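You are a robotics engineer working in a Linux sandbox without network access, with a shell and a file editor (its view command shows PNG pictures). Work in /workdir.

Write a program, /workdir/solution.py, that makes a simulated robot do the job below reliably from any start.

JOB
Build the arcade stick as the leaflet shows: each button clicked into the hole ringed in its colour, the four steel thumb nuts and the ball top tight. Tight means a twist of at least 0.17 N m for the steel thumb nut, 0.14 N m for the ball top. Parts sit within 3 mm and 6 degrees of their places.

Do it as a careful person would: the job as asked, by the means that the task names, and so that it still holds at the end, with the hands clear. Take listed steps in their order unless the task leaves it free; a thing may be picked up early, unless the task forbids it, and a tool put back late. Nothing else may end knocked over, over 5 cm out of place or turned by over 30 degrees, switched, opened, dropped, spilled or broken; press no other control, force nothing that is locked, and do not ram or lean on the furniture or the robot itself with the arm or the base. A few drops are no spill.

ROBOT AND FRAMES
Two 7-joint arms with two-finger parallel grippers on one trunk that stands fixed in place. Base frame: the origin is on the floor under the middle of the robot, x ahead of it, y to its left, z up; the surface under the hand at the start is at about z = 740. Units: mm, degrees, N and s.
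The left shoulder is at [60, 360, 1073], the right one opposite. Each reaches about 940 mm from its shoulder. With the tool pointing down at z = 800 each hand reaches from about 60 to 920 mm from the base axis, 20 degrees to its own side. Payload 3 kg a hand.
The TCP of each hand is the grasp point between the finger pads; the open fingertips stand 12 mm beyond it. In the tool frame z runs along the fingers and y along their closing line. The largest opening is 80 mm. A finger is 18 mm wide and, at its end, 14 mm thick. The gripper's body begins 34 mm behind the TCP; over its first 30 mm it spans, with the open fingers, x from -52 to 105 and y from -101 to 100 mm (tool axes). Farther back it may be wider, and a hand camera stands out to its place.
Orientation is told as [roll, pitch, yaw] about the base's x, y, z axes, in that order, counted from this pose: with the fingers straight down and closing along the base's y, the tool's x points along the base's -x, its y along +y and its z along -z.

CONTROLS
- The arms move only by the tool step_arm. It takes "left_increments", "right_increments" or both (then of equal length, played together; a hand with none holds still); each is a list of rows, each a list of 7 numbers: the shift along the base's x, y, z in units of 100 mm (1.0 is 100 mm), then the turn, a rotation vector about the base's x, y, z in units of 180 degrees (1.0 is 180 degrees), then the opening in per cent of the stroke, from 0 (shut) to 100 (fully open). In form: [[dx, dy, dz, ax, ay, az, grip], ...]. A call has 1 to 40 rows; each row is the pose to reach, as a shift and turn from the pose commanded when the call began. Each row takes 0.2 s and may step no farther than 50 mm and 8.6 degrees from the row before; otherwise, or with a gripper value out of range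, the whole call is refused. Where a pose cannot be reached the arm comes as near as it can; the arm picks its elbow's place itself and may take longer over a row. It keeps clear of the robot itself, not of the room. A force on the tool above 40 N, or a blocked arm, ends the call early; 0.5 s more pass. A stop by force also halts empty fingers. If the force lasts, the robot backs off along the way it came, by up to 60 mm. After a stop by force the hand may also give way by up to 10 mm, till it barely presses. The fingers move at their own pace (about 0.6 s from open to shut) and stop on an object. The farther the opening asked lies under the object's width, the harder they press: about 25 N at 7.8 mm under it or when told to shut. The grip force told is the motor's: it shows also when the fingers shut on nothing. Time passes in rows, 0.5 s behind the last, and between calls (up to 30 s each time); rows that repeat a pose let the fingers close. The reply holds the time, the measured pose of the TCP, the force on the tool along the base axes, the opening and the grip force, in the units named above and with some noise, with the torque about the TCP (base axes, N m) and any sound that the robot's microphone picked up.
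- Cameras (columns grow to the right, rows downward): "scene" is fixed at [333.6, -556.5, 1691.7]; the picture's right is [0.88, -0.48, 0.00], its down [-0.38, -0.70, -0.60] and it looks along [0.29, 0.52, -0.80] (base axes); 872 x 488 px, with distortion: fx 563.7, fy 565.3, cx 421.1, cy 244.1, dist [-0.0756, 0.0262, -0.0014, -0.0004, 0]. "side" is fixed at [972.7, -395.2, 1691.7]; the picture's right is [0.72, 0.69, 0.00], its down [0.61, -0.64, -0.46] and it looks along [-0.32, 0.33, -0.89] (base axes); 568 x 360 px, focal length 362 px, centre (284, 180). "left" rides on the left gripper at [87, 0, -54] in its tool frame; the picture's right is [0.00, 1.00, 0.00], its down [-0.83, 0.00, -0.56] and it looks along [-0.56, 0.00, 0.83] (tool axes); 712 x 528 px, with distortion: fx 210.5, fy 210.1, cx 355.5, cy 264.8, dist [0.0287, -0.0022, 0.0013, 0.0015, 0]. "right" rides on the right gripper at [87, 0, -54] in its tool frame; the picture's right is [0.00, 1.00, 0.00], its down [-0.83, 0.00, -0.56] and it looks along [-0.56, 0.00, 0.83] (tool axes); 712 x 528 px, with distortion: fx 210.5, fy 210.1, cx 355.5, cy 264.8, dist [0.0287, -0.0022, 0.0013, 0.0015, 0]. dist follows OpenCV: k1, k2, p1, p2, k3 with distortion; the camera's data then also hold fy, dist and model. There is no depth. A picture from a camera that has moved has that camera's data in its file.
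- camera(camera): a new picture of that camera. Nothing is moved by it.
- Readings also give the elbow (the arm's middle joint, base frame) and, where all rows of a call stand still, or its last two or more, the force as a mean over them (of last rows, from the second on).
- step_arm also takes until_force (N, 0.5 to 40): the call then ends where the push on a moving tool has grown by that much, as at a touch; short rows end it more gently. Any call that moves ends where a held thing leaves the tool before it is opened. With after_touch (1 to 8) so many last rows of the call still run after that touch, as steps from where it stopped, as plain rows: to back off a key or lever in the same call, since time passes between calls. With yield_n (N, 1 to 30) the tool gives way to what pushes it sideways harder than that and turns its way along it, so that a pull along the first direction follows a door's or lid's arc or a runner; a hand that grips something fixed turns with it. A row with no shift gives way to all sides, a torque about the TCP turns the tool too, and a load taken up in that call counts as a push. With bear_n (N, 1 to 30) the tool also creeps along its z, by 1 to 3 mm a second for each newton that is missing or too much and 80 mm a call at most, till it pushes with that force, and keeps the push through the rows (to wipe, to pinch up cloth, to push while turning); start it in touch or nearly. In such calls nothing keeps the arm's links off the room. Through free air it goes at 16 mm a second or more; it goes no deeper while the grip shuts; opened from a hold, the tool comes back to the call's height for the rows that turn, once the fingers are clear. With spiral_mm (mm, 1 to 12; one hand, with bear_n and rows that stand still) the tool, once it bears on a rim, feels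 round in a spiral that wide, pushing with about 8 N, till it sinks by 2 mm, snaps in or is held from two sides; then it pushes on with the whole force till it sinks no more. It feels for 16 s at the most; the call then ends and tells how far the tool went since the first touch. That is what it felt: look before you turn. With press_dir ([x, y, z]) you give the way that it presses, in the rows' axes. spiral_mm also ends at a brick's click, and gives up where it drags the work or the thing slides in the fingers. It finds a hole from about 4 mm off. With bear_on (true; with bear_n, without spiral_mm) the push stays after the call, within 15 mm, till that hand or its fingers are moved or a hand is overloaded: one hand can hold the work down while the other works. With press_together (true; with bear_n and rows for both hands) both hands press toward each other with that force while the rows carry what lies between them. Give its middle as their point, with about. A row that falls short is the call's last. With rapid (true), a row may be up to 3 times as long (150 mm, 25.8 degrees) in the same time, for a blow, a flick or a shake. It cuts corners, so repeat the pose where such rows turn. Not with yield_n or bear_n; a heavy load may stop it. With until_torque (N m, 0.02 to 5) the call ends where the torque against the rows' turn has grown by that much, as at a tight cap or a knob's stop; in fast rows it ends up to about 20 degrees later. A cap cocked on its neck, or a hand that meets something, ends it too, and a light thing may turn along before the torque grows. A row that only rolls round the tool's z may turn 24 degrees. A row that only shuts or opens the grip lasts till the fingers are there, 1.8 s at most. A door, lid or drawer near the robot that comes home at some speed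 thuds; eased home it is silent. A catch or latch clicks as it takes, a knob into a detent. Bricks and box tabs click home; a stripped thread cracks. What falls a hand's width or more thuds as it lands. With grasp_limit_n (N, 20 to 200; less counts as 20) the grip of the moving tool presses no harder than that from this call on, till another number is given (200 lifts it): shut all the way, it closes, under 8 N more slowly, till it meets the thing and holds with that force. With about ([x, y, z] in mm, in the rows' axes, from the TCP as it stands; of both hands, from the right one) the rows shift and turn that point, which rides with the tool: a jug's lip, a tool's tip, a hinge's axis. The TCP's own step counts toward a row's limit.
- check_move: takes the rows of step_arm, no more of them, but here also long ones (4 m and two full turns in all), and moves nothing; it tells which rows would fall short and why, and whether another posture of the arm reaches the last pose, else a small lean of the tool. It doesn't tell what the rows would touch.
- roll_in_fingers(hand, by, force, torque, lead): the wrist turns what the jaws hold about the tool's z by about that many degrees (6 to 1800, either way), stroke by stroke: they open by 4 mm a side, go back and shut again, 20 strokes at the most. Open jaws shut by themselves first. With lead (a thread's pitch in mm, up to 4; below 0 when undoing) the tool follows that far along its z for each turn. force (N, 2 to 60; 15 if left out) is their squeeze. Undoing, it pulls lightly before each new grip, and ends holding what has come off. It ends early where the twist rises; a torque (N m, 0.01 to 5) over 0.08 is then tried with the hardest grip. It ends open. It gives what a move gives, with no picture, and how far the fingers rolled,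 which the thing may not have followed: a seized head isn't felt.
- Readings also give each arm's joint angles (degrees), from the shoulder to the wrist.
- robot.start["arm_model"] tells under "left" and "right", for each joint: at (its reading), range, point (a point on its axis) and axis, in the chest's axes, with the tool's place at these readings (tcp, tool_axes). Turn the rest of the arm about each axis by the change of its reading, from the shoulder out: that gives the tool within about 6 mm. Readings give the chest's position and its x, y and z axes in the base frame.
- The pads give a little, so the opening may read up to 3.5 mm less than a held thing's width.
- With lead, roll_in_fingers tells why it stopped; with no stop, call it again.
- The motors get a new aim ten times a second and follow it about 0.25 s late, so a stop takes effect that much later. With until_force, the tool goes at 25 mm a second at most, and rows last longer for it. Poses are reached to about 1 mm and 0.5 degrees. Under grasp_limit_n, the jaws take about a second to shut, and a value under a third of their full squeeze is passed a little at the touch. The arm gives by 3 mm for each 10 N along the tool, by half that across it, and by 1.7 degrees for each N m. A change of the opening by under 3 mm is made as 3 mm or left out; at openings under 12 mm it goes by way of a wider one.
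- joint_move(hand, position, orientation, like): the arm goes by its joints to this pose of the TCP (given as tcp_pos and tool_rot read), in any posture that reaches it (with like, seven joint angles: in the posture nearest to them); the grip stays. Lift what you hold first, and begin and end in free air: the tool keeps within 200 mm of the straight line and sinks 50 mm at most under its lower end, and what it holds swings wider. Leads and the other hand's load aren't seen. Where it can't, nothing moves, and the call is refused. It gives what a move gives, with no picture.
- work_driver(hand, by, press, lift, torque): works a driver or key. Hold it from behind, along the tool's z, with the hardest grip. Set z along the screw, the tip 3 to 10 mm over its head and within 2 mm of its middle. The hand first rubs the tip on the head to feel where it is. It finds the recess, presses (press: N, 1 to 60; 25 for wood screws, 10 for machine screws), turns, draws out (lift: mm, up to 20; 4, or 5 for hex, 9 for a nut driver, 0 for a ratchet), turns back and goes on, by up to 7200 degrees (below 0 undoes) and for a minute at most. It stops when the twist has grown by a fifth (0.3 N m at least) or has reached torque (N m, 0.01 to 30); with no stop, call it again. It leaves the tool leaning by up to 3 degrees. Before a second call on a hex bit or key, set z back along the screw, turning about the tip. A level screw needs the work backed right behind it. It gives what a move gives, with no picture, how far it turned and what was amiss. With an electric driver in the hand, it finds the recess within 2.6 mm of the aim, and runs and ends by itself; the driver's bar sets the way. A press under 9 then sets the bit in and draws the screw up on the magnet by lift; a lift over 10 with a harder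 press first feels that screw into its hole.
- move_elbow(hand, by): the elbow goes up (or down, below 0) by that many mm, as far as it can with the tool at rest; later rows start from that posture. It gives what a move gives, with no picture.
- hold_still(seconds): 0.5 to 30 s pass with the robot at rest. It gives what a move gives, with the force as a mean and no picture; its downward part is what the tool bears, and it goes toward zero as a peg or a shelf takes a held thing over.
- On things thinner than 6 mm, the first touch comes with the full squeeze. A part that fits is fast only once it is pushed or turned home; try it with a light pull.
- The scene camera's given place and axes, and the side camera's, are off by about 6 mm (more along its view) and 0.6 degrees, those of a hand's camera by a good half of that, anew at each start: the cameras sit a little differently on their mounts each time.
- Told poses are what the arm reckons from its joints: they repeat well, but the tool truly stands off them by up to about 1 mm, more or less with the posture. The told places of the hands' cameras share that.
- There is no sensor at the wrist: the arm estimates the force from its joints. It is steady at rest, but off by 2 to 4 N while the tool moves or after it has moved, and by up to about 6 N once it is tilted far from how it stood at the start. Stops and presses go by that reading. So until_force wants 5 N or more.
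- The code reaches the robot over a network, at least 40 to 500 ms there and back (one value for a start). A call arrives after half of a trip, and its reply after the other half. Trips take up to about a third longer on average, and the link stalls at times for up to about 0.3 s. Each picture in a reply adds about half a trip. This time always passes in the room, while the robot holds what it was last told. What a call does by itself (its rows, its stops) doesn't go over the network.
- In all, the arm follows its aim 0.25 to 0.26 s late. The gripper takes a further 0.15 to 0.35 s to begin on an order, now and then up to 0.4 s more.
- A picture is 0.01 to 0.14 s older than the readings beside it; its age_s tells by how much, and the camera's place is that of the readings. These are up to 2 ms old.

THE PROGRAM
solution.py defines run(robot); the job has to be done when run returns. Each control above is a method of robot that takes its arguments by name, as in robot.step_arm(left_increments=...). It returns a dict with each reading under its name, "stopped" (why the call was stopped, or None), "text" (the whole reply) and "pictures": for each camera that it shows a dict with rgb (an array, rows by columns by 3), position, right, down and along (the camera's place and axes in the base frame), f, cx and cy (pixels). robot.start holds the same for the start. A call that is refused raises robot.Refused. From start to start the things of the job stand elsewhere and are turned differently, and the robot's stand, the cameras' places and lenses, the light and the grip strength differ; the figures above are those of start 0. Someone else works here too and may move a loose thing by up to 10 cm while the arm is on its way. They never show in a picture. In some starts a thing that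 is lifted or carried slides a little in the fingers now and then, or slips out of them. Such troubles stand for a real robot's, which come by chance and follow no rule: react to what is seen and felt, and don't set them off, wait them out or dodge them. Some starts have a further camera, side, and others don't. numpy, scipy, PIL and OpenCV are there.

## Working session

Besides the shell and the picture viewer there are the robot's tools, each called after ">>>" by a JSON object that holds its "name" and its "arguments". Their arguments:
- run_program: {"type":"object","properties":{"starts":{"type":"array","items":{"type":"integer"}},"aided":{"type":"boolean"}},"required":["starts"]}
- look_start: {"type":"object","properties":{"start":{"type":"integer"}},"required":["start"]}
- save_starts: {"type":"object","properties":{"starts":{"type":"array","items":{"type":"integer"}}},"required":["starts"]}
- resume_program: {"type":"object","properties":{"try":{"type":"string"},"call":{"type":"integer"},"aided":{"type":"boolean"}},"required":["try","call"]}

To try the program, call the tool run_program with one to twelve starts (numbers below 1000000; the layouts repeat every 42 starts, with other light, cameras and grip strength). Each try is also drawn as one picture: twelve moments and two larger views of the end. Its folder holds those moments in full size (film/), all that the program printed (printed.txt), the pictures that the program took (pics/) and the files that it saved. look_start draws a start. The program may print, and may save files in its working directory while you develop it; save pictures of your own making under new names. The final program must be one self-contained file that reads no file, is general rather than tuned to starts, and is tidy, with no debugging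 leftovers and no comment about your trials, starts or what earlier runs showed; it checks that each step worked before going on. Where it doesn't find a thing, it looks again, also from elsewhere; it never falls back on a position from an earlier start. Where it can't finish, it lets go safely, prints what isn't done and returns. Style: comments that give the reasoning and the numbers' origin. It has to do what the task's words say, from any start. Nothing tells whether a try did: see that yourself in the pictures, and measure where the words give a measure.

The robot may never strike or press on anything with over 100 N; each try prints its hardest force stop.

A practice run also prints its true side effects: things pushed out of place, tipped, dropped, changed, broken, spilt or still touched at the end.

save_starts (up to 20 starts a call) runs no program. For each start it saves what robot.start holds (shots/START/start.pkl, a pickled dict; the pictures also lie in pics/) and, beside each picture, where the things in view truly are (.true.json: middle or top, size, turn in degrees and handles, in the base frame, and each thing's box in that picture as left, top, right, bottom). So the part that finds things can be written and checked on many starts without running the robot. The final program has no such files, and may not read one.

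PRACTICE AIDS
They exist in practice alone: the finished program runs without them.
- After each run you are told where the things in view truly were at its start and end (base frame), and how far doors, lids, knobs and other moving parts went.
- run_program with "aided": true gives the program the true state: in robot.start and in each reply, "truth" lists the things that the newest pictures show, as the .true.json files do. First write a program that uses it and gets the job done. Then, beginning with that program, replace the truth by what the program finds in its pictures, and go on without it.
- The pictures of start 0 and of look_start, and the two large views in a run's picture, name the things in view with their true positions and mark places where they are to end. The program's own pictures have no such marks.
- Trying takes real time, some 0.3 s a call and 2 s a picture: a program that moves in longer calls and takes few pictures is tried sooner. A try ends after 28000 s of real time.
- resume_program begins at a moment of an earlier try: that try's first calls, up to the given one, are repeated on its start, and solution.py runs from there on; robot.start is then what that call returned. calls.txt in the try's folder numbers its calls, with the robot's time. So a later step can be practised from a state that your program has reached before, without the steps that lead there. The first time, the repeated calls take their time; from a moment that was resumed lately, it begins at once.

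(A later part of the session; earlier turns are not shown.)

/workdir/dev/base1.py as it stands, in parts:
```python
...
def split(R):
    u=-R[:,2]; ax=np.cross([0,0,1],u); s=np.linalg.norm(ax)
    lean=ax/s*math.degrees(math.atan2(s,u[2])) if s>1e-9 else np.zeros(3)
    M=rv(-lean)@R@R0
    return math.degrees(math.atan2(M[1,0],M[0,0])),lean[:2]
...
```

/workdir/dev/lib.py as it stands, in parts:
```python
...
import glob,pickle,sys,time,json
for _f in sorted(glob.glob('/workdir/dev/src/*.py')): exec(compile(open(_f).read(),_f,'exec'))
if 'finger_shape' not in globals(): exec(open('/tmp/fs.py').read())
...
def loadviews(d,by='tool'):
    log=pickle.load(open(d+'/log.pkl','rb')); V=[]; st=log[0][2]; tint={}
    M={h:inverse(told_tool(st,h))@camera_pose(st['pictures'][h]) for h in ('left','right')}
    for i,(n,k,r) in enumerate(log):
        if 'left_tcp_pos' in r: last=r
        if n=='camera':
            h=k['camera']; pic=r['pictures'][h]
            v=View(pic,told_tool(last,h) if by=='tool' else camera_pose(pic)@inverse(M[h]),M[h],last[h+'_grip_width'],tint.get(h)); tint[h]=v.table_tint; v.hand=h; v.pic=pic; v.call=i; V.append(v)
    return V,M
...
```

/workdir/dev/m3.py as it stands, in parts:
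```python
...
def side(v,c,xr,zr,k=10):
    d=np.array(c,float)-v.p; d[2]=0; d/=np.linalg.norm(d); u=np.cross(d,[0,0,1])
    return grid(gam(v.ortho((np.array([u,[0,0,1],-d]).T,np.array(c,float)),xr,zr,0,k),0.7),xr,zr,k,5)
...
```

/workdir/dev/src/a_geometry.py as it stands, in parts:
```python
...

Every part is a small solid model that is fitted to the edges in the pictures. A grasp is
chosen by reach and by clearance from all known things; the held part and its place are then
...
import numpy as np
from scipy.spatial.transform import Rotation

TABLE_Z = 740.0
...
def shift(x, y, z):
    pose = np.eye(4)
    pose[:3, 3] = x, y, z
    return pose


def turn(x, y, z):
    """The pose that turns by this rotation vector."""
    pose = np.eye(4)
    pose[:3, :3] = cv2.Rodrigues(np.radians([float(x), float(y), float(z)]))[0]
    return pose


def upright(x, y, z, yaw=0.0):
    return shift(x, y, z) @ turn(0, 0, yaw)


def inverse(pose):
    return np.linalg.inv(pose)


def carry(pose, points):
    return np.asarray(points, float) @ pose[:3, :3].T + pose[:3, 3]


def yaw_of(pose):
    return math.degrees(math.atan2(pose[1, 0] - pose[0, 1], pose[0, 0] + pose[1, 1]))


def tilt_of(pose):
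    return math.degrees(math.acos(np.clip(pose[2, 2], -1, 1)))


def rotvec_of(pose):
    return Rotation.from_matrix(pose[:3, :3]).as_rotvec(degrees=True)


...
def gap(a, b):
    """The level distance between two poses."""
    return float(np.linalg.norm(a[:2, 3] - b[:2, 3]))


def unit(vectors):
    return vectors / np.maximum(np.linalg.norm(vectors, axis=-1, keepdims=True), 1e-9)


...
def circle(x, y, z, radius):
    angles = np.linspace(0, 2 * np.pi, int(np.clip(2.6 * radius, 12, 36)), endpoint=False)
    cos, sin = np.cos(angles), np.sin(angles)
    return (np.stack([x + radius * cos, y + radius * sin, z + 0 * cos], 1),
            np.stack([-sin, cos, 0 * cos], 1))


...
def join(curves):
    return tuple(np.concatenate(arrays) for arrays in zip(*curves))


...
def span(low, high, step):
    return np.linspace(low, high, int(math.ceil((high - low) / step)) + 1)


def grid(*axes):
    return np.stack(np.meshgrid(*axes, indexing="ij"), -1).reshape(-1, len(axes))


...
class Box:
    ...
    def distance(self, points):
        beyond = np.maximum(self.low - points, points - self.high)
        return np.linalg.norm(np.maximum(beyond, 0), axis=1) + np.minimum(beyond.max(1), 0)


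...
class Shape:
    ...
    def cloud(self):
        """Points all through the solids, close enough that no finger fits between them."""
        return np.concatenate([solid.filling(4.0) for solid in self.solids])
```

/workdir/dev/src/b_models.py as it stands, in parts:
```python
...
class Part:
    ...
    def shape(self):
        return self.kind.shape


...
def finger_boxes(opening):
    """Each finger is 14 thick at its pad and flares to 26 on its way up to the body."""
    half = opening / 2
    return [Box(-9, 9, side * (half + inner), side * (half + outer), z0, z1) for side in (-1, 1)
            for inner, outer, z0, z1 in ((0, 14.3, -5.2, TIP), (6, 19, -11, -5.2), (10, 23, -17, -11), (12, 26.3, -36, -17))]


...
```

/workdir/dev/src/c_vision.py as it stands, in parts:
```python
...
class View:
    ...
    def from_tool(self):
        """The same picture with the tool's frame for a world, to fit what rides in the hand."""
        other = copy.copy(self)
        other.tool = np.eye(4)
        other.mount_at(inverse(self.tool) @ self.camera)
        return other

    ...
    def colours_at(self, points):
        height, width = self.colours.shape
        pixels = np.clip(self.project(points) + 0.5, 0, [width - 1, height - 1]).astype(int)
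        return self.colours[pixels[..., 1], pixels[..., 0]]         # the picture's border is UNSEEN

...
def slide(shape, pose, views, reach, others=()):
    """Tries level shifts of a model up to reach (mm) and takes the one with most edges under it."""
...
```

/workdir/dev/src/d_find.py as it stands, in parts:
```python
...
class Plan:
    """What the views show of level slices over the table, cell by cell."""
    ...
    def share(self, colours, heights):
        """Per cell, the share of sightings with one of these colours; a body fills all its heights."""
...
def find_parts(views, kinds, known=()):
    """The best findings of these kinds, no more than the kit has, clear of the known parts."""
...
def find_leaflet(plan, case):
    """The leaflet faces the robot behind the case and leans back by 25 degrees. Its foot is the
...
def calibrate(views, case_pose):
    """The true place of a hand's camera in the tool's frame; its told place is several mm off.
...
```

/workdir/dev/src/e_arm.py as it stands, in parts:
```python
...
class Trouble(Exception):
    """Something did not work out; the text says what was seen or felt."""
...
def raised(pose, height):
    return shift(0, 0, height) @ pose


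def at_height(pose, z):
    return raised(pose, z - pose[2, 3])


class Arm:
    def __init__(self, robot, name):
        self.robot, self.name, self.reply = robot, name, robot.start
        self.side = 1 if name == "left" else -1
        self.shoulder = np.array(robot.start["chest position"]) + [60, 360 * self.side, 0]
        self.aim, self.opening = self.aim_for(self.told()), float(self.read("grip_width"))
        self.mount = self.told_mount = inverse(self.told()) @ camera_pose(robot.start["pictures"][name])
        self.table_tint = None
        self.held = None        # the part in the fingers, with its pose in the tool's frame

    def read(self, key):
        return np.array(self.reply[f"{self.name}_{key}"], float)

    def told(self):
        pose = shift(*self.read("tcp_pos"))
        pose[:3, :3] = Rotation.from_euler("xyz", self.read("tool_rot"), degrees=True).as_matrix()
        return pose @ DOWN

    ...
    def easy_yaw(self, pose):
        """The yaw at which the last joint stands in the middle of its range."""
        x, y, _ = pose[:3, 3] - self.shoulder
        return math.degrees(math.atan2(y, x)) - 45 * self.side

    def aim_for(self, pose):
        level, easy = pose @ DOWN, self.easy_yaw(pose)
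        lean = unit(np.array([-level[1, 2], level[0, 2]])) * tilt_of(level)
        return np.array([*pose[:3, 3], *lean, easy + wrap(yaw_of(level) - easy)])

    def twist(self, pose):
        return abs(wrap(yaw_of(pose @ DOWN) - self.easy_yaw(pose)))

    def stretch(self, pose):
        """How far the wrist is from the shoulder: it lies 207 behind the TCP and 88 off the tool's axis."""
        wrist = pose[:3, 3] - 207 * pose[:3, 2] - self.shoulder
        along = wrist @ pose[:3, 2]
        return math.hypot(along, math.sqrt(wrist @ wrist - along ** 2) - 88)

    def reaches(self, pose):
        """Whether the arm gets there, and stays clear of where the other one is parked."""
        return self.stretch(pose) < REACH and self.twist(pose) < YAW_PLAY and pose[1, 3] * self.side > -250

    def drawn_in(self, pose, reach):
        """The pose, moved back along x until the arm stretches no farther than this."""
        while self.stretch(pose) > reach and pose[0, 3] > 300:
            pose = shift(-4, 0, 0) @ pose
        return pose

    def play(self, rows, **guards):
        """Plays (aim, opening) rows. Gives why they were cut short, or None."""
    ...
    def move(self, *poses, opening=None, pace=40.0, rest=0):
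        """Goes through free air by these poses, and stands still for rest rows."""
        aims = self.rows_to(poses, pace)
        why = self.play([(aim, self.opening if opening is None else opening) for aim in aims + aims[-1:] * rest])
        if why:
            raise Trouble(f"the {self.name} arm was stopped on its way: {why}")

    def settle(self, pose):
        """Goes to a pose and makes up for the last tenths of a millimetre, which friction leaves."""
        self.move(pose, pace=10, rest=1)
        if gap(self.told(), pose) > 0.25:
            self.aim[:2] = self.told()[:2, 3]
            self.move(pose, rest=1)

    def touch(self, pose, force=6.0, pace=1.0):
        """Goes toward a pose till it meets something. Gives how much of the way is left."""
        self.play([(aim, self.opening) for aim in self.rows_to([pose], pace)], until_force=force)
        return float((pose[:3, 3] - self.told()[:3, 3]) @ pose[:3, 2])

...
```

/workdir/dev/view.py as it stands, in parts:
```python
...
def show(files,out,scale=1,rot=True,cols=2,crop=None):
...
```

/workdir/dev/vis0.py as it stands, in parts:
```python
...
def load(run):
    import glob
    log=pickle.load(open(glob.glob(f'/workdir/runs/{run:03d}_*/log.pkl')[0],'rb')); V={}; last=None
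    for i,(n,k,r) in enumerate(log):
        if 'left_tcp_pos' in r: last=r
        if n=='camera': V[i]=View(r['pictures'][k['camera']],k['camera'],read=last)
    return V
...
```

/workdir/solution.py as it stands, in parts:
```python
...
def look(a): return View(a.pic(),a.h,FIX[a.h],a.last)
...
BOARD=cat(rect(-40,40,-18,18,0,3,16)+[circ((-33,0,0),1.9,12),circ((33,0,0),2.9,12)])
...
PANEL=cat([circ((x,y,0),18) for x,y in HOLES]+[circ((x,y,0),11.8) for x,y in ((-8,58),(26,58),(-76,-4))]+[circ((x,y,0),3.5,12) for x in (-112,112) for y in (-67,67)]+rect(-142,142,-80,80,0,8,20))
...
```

View /workdir/pics/m.png

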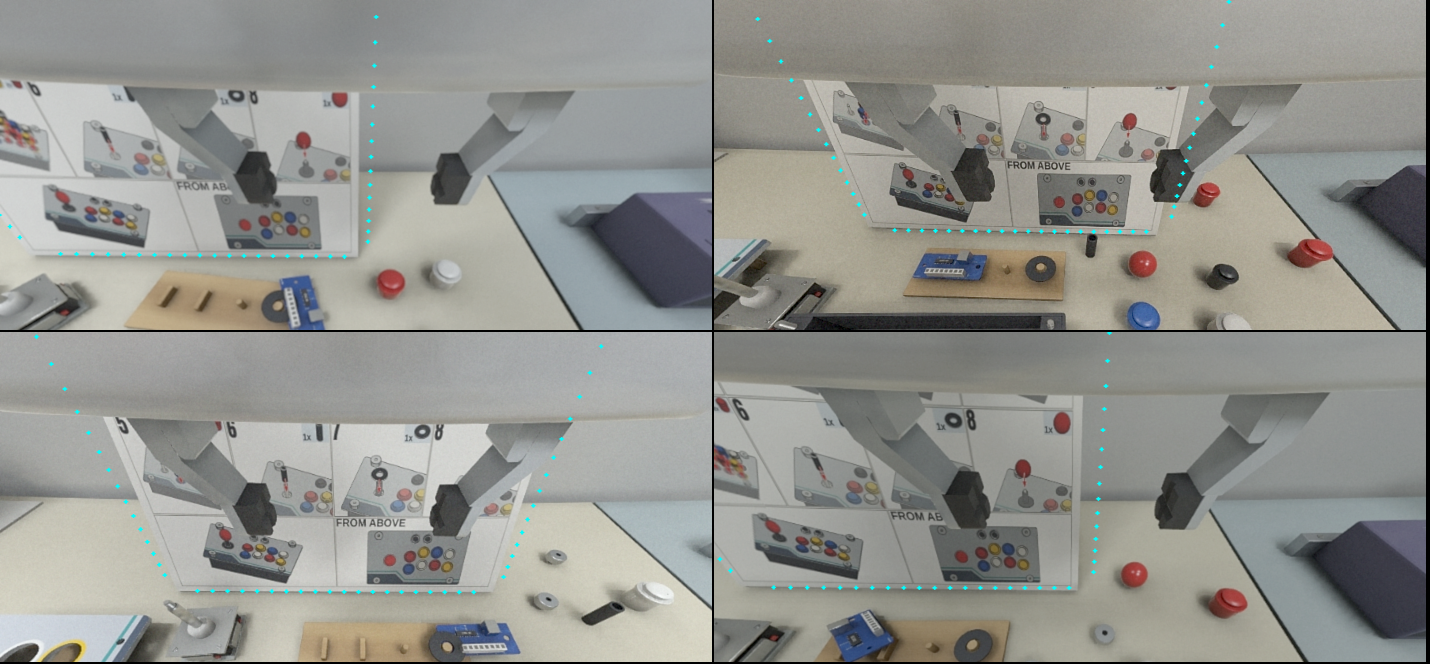

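```bash
cd /workdir/dev
cat > src/f_plan.py <<'E'


# ---------------------------------------------------------------- choosing grasps

ANY_YAW = tuple(range(0, 360, 15))


@dataclasses.dataclass
class Grip:
    """A way to hold a part."""
    place: tuple            # the TCP in the part's frame
    width: float            # what the shut fingers read
    opening: float          # the opening to go down with, and to let go
    yaws: tuple = ANY_YAW
    mounts: bool = True     # fit for setting the part in; the others only take it to a better spot
    leans: tuple = (0, -10, 10, -20, 20, -30, 30)       # about the closing line, for reach or room

    def hold(self, yaw, lean):
        """The tool in the part's frame; leaning, it rises so that the fingers' corners come no lower."""
        angle = math.radians(abs(lean))
        rise = 9 * math.sin(angle) - TIP * (1 - math.cos(angle))
        return raised(upright(*self.place, yaw), rise) @ turn(0, lean, 0) @ DOWN


def button_grips(plunger, flange):
    """Held by its plunger, a button is pushed home by the fingertips on its flange."""
    return [Grip((0, 0, 37), plunger, plunger + 7, leans=(0,)), Grip((0, 0, 26), flange, flange + 11, mounts=False)]


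GRIPS = {
    BOARD: [Grip((0, 0, 12.6), 34.9, 46, (0, 180), leans=(0,)),
            Grip((16, 9, 15), 11.2, 22, (90, 270), mounts=False)],      # by the USB socket
    LEVER: [Grip((0, 0, 62), 8.8, 26)],
    PANEL: [Grip((1, -5, 8.5), 20.2, 32, (55.6, 235.6), leans=(0,))],   # the web between two holes at its middle
    NUT: [Grip((0, 0, 13.2), 21.3, 32)],
    SMALL_BUTTON: button_grips(18, 25.6),
    **{kind: button_grips(23.2, 31.6) for kind in BUTTONS.values()},
    SLEEVE: [Grip((0, 0, 32), 12.8, 24)],
    WASHER: [Grip((0, 0, 9), 36.4, 48), Grip((0, 0, 12.6), 36.4, 48)],
    BALL: [Grip((0, 0, 19.7), 31.9, 44)],
}

HAND = [Box(-33, 33, -102, 102, -300, -34), Box(-53, 106, -50, 50, -300, -34)]      # body; wrist and camera
LEAST_ROOM = 2.0        # twice the usual error of a found part


def skyline(parts):
    """The highest point of these parts over every 2 mm cell: all that a hand from above can meet."""
    points = np.concatenate([carry(part.pose, part.shape.cloud) for part in parts])
    points = points[np.argsort(-points[:, 2])]
    return points[np.unique(np.round(points[:, :2] / 2) @ [1, 10000], return_index=True)[1]]


def room(tool, opening, obstacles):
    """The least gap between the gripper and the table or obstacles, up to 25 mm.

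    The fingertips may come right down to what lies under them. The body is given 3 mm extra,
    since the things that it passes over are known less well.
    """
    fingers = finger_boxes(opening)
    if min(carry(tool, box.corners)[:, 2].min() for box in fingers) < TABLE_Z - 0.5:
        return 0.0
    local = carry(inverse(tool), obstacles)
    local = local[(local[:, 2] < TIP + 0.3) & (np.abs(local[:, :2]).max(1) < 131)]
    near = local[(np.abs(local[:, 0]) < 34) & (np.abs(local[:, 1]) < opening / 2 + 52)]
    gaps = [box.distance(near).min(initial=25) for box in fingers]
    gaps += [box.distance(local).min(initial=28) - 3 for box in HAND]
    return min(gaps + [carry(tool, box.corners)[:, 2].min() - TABLE_Z - 3 for box in HAND])


@dataclasses.dataclass
class Grasp:
    cost: float
    arm: Arm
    part: Part
    grip: Grip
    hold: np.ndarray        # the tool in the part's frame
    target: np.ndarray      # where the part is to go


class Planner:
    """Rates tool poses by reach and room. shunned: poses at which a grasp has failed."""

    def __init__(self, arms, obstacles, shunned):
        self.arms, self.obstacles, self.shunned, self.known = arms, skyline(obstacles), shunned, {}

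    def cost(self, arm, tool, opening):
        key = arm.name, opening, (np.round(tool, 2) + 0.0).tobytes()
        if key not in self.known:
            space = room(tool, opening, self.obstacles) if arm.reaches(tool) else 0
            self.known[key] = math.inf if space < LEAST_ROOM else (
                10 / space + max(0, arm.stretch(tool) - 660) / 30 + 0.3 * (arm.twist(tool) / YAW_PLAY) ** 4)
        return self.known[key]

    def grasps(self, part, targets, mounting):
        """All ways in which one arm takes the part and has it at one of the targets."""
        for grip, arm in itertools.product(GRIPS[part.kind], self.arms):
            if mounting and not grip.mounts:
                continue
            for yaw, lean in itertools.product(grip.yaws, (0,) if mounting else grip.leans):
                hold = grip.hold(yaw, lean)
                tool = part.pose @ hold
                cost = self.cost(arm, tool, grip.opening) + abs(lean) / 10
                cost += 3 * sum(gap(tool, bad) < 20 and abs(tool[:3, 1] @ bad[:3, 1]) > 0.9 for bad in self.shunned)
                if cost < math.inf:
                    more, index = min((self.cost(arm, target @ hold, grip.opening), k) for k, target in enumerate(targets))
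                    if more < math.inf:
                        yield Grasp(cost + more, arm, part, grip, hold, targets[index])
E
cat > src/g_bench.py <<'E'


# ---------------------------------------------------------------- handling things on the bench

TRAVEL_Z = TABLE_Z + 150    # a carried lever clears the studs, and a carried sleeve the lever
PEER_Z = TABLE_Z + 110      # the empty fingertips clear the lever's tip by 11 mm

# Where the hands look from, counted from the case: the small parts lie to its right.
LOOKS = {"right": [(-220, -100), (-220, -370), (0, -370), (170, -330), (130, -110), (0, -20)],
         "left": [(20, 20), (130, 130), (20, 290), (-220, 130)]}


class Bench:
    """What stands where, and how to see, fetch and put down things without touching others."""

    def __init__(self, robot):
        self.robot = robot
        self.arms = [Arm(robot, "right"), Arm(robot, "left")]
        self.built = []         # the case, and the parts that are in it
        self.fixtures = []      # leaflet, tray and the panel's rest
        self.loose = []
        self.shunned = []
        self.bare = None        # the map of bare table
        self.turning_x = math.inf       # up to here a hand may turn freely before the leaflet
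        self.at_work = None

    # ------------------------------------------------------------ getting about

    def park(self, arm):
        self.route(arm, upright(330, 560 * arm.side, TABLE_Z + 340) @ DOWN, 80)

    def travel(self, arm, pose, opening=None):
        """One arm works at a time; the other waits far out on its own side."""
        if self.at_work not in (None, arm):
            self.park(self.at_work)
        self.at_work = arm
        self.route(arm, pose, opening)

    def route(self, arm, pose, opening):
        """Up, back from the leaflet and from the end of the reach, across, out and down."""
        ends = [at_height(end, max(end[2, 3], TRAVEL_Z)) for end in (arm.pose, pose)]
        reach = REACH if max(tilt_of(end @ DOWN) for end in ends) < 3 else REACH - 110
        inner = [arm.drawn_in(shift(min(0, self.turning_x - end[0, 3]), 0, 0) @ end, reach) for end in ends]
        arm.move(raised(arm.pose, min(25, ends[0][2, 3] - arm.aim[2])), pace=8)
        arm.move(arm.drawn_in(ends[0], REACH + 4), *inner, arm.drawn_in(ends[1], REACH + 4), pose,
                 opening=opening, pace=40 if arm.held is None else 25, rest=1)

    def peer(self, arm, tool, z, opening=None):
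        """A picture from as nearly over a tool's pose as there is room: the camera rides 87 mm before the TCP."""
        obstacles, way = skyline(self.fixtures), unit(tool[:2, 0])
        for back in (87, 65, 45, 0):
            pose = at_height(shift(*-back * way, 0) @ tool, z)
            if back == 0 or (arm.reaches(pose) and room(pose, 80, obstacles) > 8):
                self.travel(arm, arm.drawn_in(pose, REACH + 4), opening)
                return arm.look()

    # ------------------------------------------------------------ finding things

    def look_from(self, arm, x, y, height, yaw, opening=79):
        self.travel(arm, arm.drawn_in(upright(x, y, TABLE_Z + height, yaw) @ DOWN, REACH - 8), opening)
        return arm.look()

    def find_case(self):
        views = []
        for y in (-80, 120, -280):
            views += [self.look_from(self.arms[0], x, y, 190, 0) for x in (420, 580)]
            found = find_parts(views, [CASE])
            if found:
                return found[0]
        raise Trouble("no case is to be seen")

    def survey(self):
        """The first look round: finds the case, trues up both cameras on it and maps the bench."""
        for arm in self.arms:
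            self.park(arm)
        case, views = self.find_case(), []
        x, y = case.pose[:2, 3]
        for arm in self.arms:
            openings = itertools.cycle((12, 46, 79))    # the pads tell most when seen at several openings
            turned = [self.look_from(arm, x - 30, y + 40 * arm.side, 140, yaw * arm.side, next(openings))
                      for yaw in (-160, -80, 50)]
            level = [self.look_from(arm, x + dx, y + dy, 180, 0, next(openings)) for dx, dy in LOOKS[arm.name]]
            arm.mount = calibrate(turned + level, case.pose)
            views += turned + level
        self.built = [examine(CASE, case.pose, views)]
        plan = Plan(views)
        leaflet = find_leaflet(plan, self.built[0])
        if leaflet is None:
            raise Trouble("the leaflet is not to be seen, so the room behind the case is unknown")
        self.fixtures, self.bare = [leaflet], plan.share((TABLE,), [0]) > 0.5
        self.turning_x = carry(leaflet.pose, [-160, 0, 0])[0] - 45
        self.take_stock(views)

    def take_stock(self, views):
        kinds = [kind for kind in KINDS if kind.count > sum(part.kind is kind for part in self.built + self.fixtures)]
        found = find_parts(views, kinds, self.built + self.fixtures)
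        self.fixtures += [part for part in found if part.kind is TRAY]
        self.loose = [part for part in found if part.kind is not TRAY]

    def search(self, sweep):
        """Looks over the whole bench anew, from other places and sides with each sweep."""
        x, y = self.built[0].pose[:2, 3]
        dx, dy, height, yaw = [(0, 0, 170, 0), (-20, -60, 150, 90), (-70, 40, 150, 170)][sweep % 3]
        self.take_stock([self.look_from(arm, x + u + dx, y + v - dy * arm.side, height, -yaw * arm.side)
                         for arm in self.arms for u, v in LOOKS[arm.name]])

    def stock(self, kind):
        for sweep in (1, 2, 0, None):
            parts = [part for part in self.loose if part.kind is kind]
            if parts:
                return parts
            if sweep is not None:
                self.search(sweep)
        raise Trouble(f"no loose {kind.name} is to be seen")

    def others(self, part):
        return [other for other in self.built + self.fixtures + self.loose if other is not part]

    def screens(self, part):
        """The things near a part that may hide some of it."""
        return [other for other in self.others(part) if other.kind not in (TRAY, LEAFLET, PANEL_REST)
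                and gap(other.pose, part.pose) < 70 + (other.kind.size[0] + part.kind.size[0]) / 2]

    def follow(self, part, views, reach):
        """Brings a loose part's pose up to date from close pictures."""
        seen = examine(part.kind, part.pose, views, reach, self.screens(part))
        if seen.score < 0.3:
            self.loose.remove(part)
            raise Trouble(f"the {part.kind.name} is not where it was")
        part.pose = seen.pose

    # ------------------------------------------------------------ picking up and putting down

    def best_grasp(self, parts, targets, mounting):
        grasps = [grasp for part in parts
                  for grasp in Planner(self.arms, self.others(part), self.shunned).grasps(part, targets, mounting)]
        return min(grasps, key=lambda grasp: grasp.cost + 0.3 * (grasp.arm is not self.at_work), default=None)

    def free_spot(self, part):
        """The roomiest piece of bare table before the case, where both arms reach."""
        obstacles, (x, y) = skyline(self.others(part))[::3, :2], self.built[0].pose[:2, 3]
        spots = grid(x + span(-230, -150, 20), span(-200, 200, 20))
        margin = cv2.distanceTransform(self.bare.astype(np.uint8), cv2.DIST_L2, 3) * CELL
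        cells = np.round((spots - [MAP_X[0], MAP_Y[0]]) / CELL).astype(int)
        free = np.minimum(margin[tuple(cells.T)] + 30, [np.linalg.norm(obstacles - spot, axis=1).min() for spot in spots])
        return spots[np.argmax(np.minimum(free, 120) - 0.1 * np.abs(spots[:, 1]))]

    def fetch(self, kind, targets):
        """Takes up a part so that it can be set in at one of the targets. Gives that target.

        A part that no upright grasp gets there from where it lies is first taken to a free spot.
        """
        for _ in range(3):
            parts = self.stock(kind)
            grasp = self.best_grasp(parts, targets, mounting=True)
            if grasp:
                self.pick(grasp)
                return grasp
            spot = self.free_spot(parts[0])
            grasp = self.best_grasp(parts, [upright(*spot, TABLE_Z, yaw) for yaw in ANY_YAW], mounting=False)
            if grasp is None:
                break
            self.pick(grasp)
            self.put_down(grasp.arm, grasp.target, grasp.grip.opening)
        raise Trouble(f"there is no way to grasp the {kind.name}")

    def pick(self, grasp):
        arm, part, grip, hold = grasp.arm, grasp.part, grasp.grip, grasp.hold
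        views = [self.peer(arm, part.pose @ hold, PEER_Z, grip.opening)]
        self.follow(part, views, 8)
        # The second picture, from just over the part, crosses the first and so fixes its height too.
        standoff = shift(0, 0, hold[2, 3] - TIP - part.shape.cloud[:, 2].max() - 10)
        over = part.pose @ hold @ standoff
        arm.move(at_height(over, max(PEER_Z, over[2, 3])), over, pace=20, rest=2)
        views.append(arm.look())
        self.follow(part, views, 2)
        tool = part.pose @ hold
        self.shunned.append(tool)
        arm.settle(tool @ standoff)
        if arm.touch(tool, pace=2) > 1.5:
            raise Trouble(f"the fingers met something on their way down to the {part.kind.name}")
        width = arm.grip(0)
        if abs(width - grip.width) > 2:
            raise Trouble(f"the fingers read {width:.1f} mm on the {part.kind.name}")
        self.shunned.pop()
        self.loose.remove(part)
        view = arm.look()
        pose = inverse(view.tool) @ part.pose
        pose[1, 3] = inverse(hold)[1, 3]        # the fingers have drawn it to their middle
        arm.held = Part(part.kind, pose)
        self.fit_held(arm, view, (1, 0.4, 0.1, 0.1, 0.1, 2 if part.kind.size[1] else 0))

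    def fit_held(self, arm, view, spread, reach=3):
        held = arm.held
        held.pose, held.score = fit(held.shape, held.pose, [view.from_tool()], spread, reach)

    def let_go(self, arm, opening):
        arm.move(raised(arm.pose, 0.5), opening=opening, rest=3)
        part, arm.held = Part(arm.held.kind, arm.told() @ arm.held.pose), None
        return part

    def put_down(self, arm, target, opening):
        tool = target @ inverse(arm.held.pose)
        self.travel(arm, raised(tool, 45))
        arm.move(raised(tool, 12), pace=8)
        arm.touch(raised(tool, -4))
        part = self.let_go(arm, opening)
        part.pose = upright(*part.pose[:2, 3], TABLE_Z, yaw_of(target))
        self.loose.append(part)
E
cat > src/h_job.py <<'E'


# ---------------------------------------------------------------- the job

@dataclasses.dataclass
class Seat:
    """A part's place, in the case's frame."""
    kind: Kind
    place: tuple
    entry: float            # height over the seat at which the part may first touch something
    yaws: tuple = ANY_YAW   # the turns that are as good
    thread: float = 0.0     # how far over the seat a thread takes it; the pitch is 1 mm


PANEL_Z = RIM_Z + PANEL_TOP
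LEVER_Z = 6.0
TIP_Z = LEVER_Z + SHAFT_TOP
HOVER = 20.0        # from this high a held part doesn't hide its place from the camera

# Where to try next when a part lands on an edge: the middle, then two rings round it.
FEELING = [(0.0, 0.0)] + [(radius * math.cos(angle), radius * math.sin(angle)) for radius, count in ((0.8, 6), (1.6, 10))
                          for angle in np.arange(count) * 2 * math.pi / count]


class Job(Bench):
    def __init__(self, robot):
        super().__init__(robot)
        self.rings = {}

    def built_part(self, kind):
        return next((part for part in self.built if part.kind is kind), None)

    def locate(self, view, arm, reach):
        """Fits the case, or the panel once that covers it, and moves all that is built with it."""
        base = self.built_part(PANEL) or self.built[0]
        screens = [part for part in self.built if part.kind not in (CASE, PANEL)]
        if arm.held:
            screens.append(Part(arm.held.kind, view.tool @ arm.held.pose))
        pose = slide(base.shape, base.pose, [view], reach, screens) if reach else base.pose
        pose, found = fit(base.shape, pose, [view], (2, 2, 1, 0.3, 0.3, 1), 4, screens)
        if found < 0.5:
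            raise Trouble(f"the {base.kind.name} is not where it was")
        moved = upright(*pose[:3, 3], yaw_of(pose)) @ inverse(base.pose)
        for part in self.built:
            part.pose = moved @ part.pose

    def seat_pose(self, seat, yaw):
        pose = self.built[0].pose @ upright(*seat.place, yaw)
        if seat.place[:2] == LEVER_HOLE and seat.kind is not LEVER:
            pose[:2, 3] = self.built_part(LEVER).pose[:2, 3]
        return pose

    def locate_shaft(self, view, arm):
        """The lever has some play in the case, so its shaft is sighted by itself."""
        lever = self.built_part(LEVER)
        screens = [part for part in self.built if part.kind not in (CASE, LEVER)]
        screens.append(Part(arm.held.kind, view.tool @ arm.held.pose))
        lever.pose, _ = fit(lever.shape, lever.pose, [view], (1.5, 1.5, 0, 0, 0, 0), 3, screens)

    def mount(self, seat):
        """Fetches a part, sets it in at its seat and checks that it is there."""
        targets = [self.seat_pose(seat, yaw) for yaw in seat.yaws]
        grasp = self.fetch(seat.kind, targets)
        arm, yaw = grasp.arm, yaw_of(inverse(self.built[0].pose) @ grasp.target)
        if seat.kind is PANEL:
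            self.fixtures.append(Part(PANEL_REST, grasp.part.pose))
        if seat.thread:     # begin with the wrist wound back as far as it goes
            tool = grasp.target @ grasp.hold
            yaw += arm.easy_yaw(tool) + YAW_PLAY - 2 - yaw_of(tool @ DOWN)

        def tool_over(height):
            return raised(self.seat_pose(seat, yaw), height) @ inverse(arm.held.pose)

        view = self.peer(arm, tool_over(0), TRAVEL_Z if seat.kind is not PANEL else PEER_Z)
        self.check_held(arm, view)
        self.locate(view, arm, 6)
        over = tool_over(seat.entry + HOVER)
        arm.move(at_height(over, max(arm.aim[2], over[2, 3])), over, pace=15, rest=2)
        view = arm.look()
        self.check_held(arm, view)
        if seat.kind is not PANEL:
            self.locate(view, arm, 0)
        if seat.kind in (SLEEVE, WASHER, BALL):
            self.locate_shaft(view, arm)
        self.lower(arm, seat, tool_over(0))
        if seat.thread:
            self.screw(arm, seat, grasp.grip)
        elif seat.kind.name.endswith("button"):
            self.click(arm, tool_over(0))
        self.let_go(arm, grasp.grip.opening)
        self.built.append(Part(seat.kind, self.seat_pose(seat, yaw)))
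        self.check_seated(arm)

    def check_held(self, arm, view):
        loose = 1.5 if arm.held.kind in (PANEL, BOARD) else 0.1
        self.fit_held(arm, view, (1, 0.4, 0.2, loose / 3, loose, 1 if arm.held.kind.size[1] else 0))
        if arm.held.score < 0.4:
            raise Trouble(f"the {arm.held.kind.name} has shifted in the fingers")

    def lower(self, arm, seat, home):
        """Lets the held part down to its seat, and feels round where it lands on an edge."""
        height, rest = seat.entry + 2, seat.thread + (2 if seat.kind.name.endswith("button") else 0)
        if seat.kind is WASHER:
            rest = 4
        for x, y in FEELING:
            tool = home @ shift(x, y, 0)
            arm.settle(raised(tool, height))
            arm.touch(raised(tool, rest - 3 if seat.kind is not WASHER else rest), pace=1 if height - rest < 15 else 2)
            height = arm.told()[2, 3] - home[2, 3]
            if height < rest + 1.3:
                return
            height += 2
            arm.move(raised(tool, height))
        raise Trouble(f"the {seat.kind.name} does not go in")

    def click(self, arm, home):
        arm.touch(at_height(arm.pose, home[2, 3] - 10), force=18, pace=1.5)
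        if "snap" not in arm.reply["text"]:
            raise Trouble("no click was heard")

    def screw(self, arm, seat, grip):
        start = arm.told() @ arm.held.pose
        back, sunk = inverse(arm.held.pose), 0.0
        travel = start[2, 3] - self.seat_pose(seat, 0)[2, 3]
        for stroke in range(10):
            def aim(angle, depth):
                return arm.aim_for(raised(start @ turn(0, 0, -angle), -min(depth, travel)) @ back)
            if stroke:
                arm.play([(arm.aim, grip.width + 7)] * 3 + [(aim(23 * k, sunk), grip.width + 7) for k in range(12, -1, -1)])
                arm.grip(0)
            arm.play([(aim(23 * k, sunk + 23 * k / 360), 0) for k in range(1, 14)])
            sunk += 299 / 360

    def check_seated(self, arm):
        part = self.built[-1]
        view = self.peer(arm, arm.pose, PEER_Z + 10)
        self.locate(view, arm, 4)

    def read_rings(self):
        """Which colour rings which big hole; the kit has two buttons of each."""
        arm, panel = self.at_work, self.built_part(PANEL)
        view = self.look_from(arm, *carry(panel.pose, [40, 0, 0])[:2] + [60, 0], 130, 0)
        self.locate(view, arm, 4)
        seen = [view.colours_at(carry(panel.pose, circle(x, y, PANEL_TOP, 16.5)[0])) for x, y in BIG_HOLES]
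        colours = 2 * list(BUTTONS)
        _, picks = linear_sum_assignment([[-np.mean(ring == colour) for colour in colours] for ring in seen])
        self.rings = {hole: BUTTONS[colours[pick]] for hole, pick in zip(BIG_HOLES, picks)}

    def recover(self):
        arm = self.at_work
        if arm.held:
            spot = self.free_spot(arm.held)
            self.put_down(arm, upright(*spot, TABLE_Z, yaw_of(arm.pose @ arm.held.pose)), arm.held.kind.size[0] + 10)
        else:
            arm.grip(min(80, max(arm.opening, float(arm.read("grip_width")) + 8)))
        self.search(0)

    def insist(self, seat):
        for _ in range(3):
            try:
                return self.mount(seat)
            except Trouble as trouble:
                print(f"{seat.kind.name}: {trouble}; trying again")
                self.recover()
        raise Trouble(f"the {seat.kind.name} could not be set in")

    def build(self):
        self.survey()
        self.insist(Seat(BOARD, (45, -5, 14), 6, (0,)))
        self.insist(Seat(LEVER, (*LEVER_HOLE, LEVER_Z), 10, (0, 90, 180, 270)))
        self.insist(Seat(PANEL, (0, 0, RIM_Z), STUD_TOP - RIM_Z, (0,)))
        self.read_rings()
        for stud in STUDS:
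            self.insist(Seat(NUT, (*stud, PANEL_Z), STUD_TOP - PANEL_Z, thread=6.1))
        for hole in BIG_HOLES + SMALL_HOLES:
            self.insist(Seat(self.rings.get(hole, SMALL_BUTTON), (*hole, PANEL_Z - 22.6), 22))
        self.insist(Seat(SLEEVE, (*LEVER_HOLE, 43.6), TIP_Z - 43.6))
        self.insist(Seat(WASHER, (*LEVER_HOLE, PANEL_Z), TIP_Z - PANEL_Z))
        self.insist(Seat(BALL, (*LEVER_HOLE, TIP_Z - 8), 8, thread=5.6))


def run(robot):
    job = Job(robot)
    try:
        job.build()
    except Trouble as trouble:
        print(f"Not done: {trouble}")
    job.park(job.at_work)
E
sed -i 's/^from scipy.spatial.transform import Rotation/from scipy.optimize import linear_sum_assignment\nfrom scipy.spatial.transform import Rotation/' src/a_geometry.py
cat > debug.py <<'E'


# ================= DEBUG (dev only)
import pickle, sys, time, traceback, os
np.set_printoptions(precision=2,suppress=True,linewidth=220)
def pp(T): return f'({T[0,3]:.1f},{T[1,3]:.1f},{T[2,3]:.1f}) y{yaw_of(T if T[2,2]>0 else T@DOWN):.1f} t{tilt_of(T if T[2,2]>0 else T@DOWN):.1f}'
class Done(Exception): pass
class Tape:
    """logs the calls; the first ones may be answered from an earlier run's log"""
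    def __init__(s,robot,src=None,upto=0):
        s.r=robot; s.src=src; s.upto=upto; s.Refused=robot.Refused if robot else RuntimeError
        s.old=pickle.load(open(src+'/log.pkl','rb')) if src else None
        s.start=s.fill(0) if src else robot.start
        s.log=[('start',{},s.old[0][2] if src else s.strip(s.start,0))]
    def strip(s,r,n):
        r=dict(r); r['pictures']={k:{**{a:b for a,b in p.items() if a!='rgb'},'file':f'{os.getcwd()}/pics/{n:03d}_{k}.png'} for k,p in r.get('pictures',{}).items()}; return r
    def fill(s,n):
        r=dict(s.old[n][2]); r['pictures']={k:{**p,'rgb':cv2.imread(p['file'])[...,::-1] if n else None} for k,p in r['pictures'].items()}; return r
    def __getattr__(s,name):
        def g(**k):
            n=len(s.log)
            if s.src and n<=s.upto:
                if n>=len(s.old): raise Done('end of tape')
                if s.old[n][0]!=name: raise Done(f'tape differs at {n}: {s.old[n][0]} vs {name}')
                s.log.append(s.old[n]); return s.fill(n)
            if s.r is None: raise Done('end')
            r=getattr(s.r,name)(**k); s.log.append((name,k,s.strip(r,n)))
            if r.get('stopped') and 'until_force' not in k and 'until_torque' not in k: say('STOP',name,r['stopped'])
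            return r
        return g
TAPE=None; TRACE=[]
def say(*a):
    t=next(r['time_s'] for _,_,r in TAPE.log[::-1] if 'time_s' in r)
    TRACE.append(f'{len(TAPE.log)-1} {t:.0f}s '+' '.join(str(x) for x in a))
    if ECHO: print(TRACE[-1])
ECHO=False
def trace(owner,name,show):
    if not hasattr(owner,name): return
    f=getattr(owner,name)
    def g(*a,**k):
        try: r=f(*a,**k)
        except Trouble as e: say(name,'TROUBLE',e); raise
        try:
            t=show(r,*a,**k)
            if t: say(name,t)
        except Exception as e: say(name,'trace error',repr(e))
        return r
    setattr(owner,name,g)
exec(open('/workdir/dev/traces.py').read())
_run=run
def run(robot,src=None,upto=0):
    global TAPE
    TAPE=Tape(robot,src or RESUME[0],upto or RESUME[1]); t0=time.time()
    try: _run(TAPE)
    except Done as e: say('DONE',e)
    except Exception: print(traceback.format_exc()[-900:]); say(traceback.format_exc())
    finally:
        if robot:
            pickle.dump(TAPE.log,open('log.pkl','wb')); open('trace.txt','w').write('\n'.join(TRACE)+'\n')
            print('calls',len(TAPE.log),'real',round(time.time()-t0),'cpu',round(time.process_time()))
E
cat > traces.py <<'E'
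trace(Bench,'survey',lambda r,s:'case '+pp(s.built[0].pose)+' mounts '+' '.join(str(a.mount[:3,3])+str(rotvec_of(a.mount@inverse(a.told_mount))) for a in s.arms))
trace(Bench,'take_stock',lambda r,s,*a:'; '.join(f'{p.kind.name[:6]} {p.pose[0,3]:.0f},{p.pose[1,3]:.0f} {p.score:.2f}' for p in s.loose)+' MISSING '+str([k.name for k in KINDS if k.count>sum(p.kind is k for p in s.loose+s.built+s.fixtures)]))
trace(Bench,'best_grasp',lambda g,s,parts,targets,mounting:f'{parts[0].kind.name} mounting={mounting} '+(f'{g.arm.name} cost {g.cost:.1f} at {pp(g.part.pose@g.hold)} to {pp(g.target@g.hold)}' if g else 'none'))
trace(Bench,'follow',lambda r,s,p,v,reach:pp(p.pose)+f' {LAST[0].score:.2f}')
LAST=[None]
_ex=examine
def examine(*a,**k):
    LAST[0]=_ex(*a,**k); return LAST[0]
trace(Bench,'fit_held',lambda r,s,a,*x,**k:f'{a.held.pose[:3,3]} {rotvec_of(a.held.pose@DOWN)} {a.held.score:.2f} w{a.read("grip_width")} f{a.read("finger_force")}')
trace(Job,'locate',lambda r,s,*a,**k:pp(s.built[0].pose))
trace(Job,'locate_shaft',lambda r,s,*a,**k:str(carry(inverse(s.built[0].pose),s.built_part(LEVER).pose[:3,3])))
trace(Arm,'touch',lambda r,a,*x,**k:f'left {r:.1f} {pp(a.told())} F{a.read("contact_force")} {"stop" if a.reply["stopped"] else ""} '+' '.join(l for l in a.reply['text'].split('\n') if 'heard' in l))
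for _n in ('mount','lower','click','screw','put_down','pick'): trace(Job if hasattr(Job,_n) and _n in Job.__dict__ else Bench,_n,lambda r,*a,**k:'ok')
trace(Job,'read_rings',lambda r,s:str([k.name[:3] for k in s.rings.values()]))
E
cat > build.py <<'E'
import glob,sys
s=''.join(open(f).read() for f in sorted(glob.glob('/workdir/dev/src/*.py')))
a=sys.argv[1:]
if a[:1]!=['final']:
    src=(glob.glob(f'/workdir/runs/{a[0]}')[0],int(a[1])) if len(a)>1 else (None,0)
    s+=open('/workdir/dev/debug.py').read().replace("exec(open('/workdir/dev/traces.py').read())",open('/workdir/dev/traces.py').read())+f'\nRESUME={src!r}\n'
    if len(a)>2: s+=open(a[2]).read()
compile(s,'solution.py','exec'); open('/workdir/solution.py','w').write(s); print(len(s.split('\n')),'lines')
E
python3 build.py
```

```text
1449 lines
```

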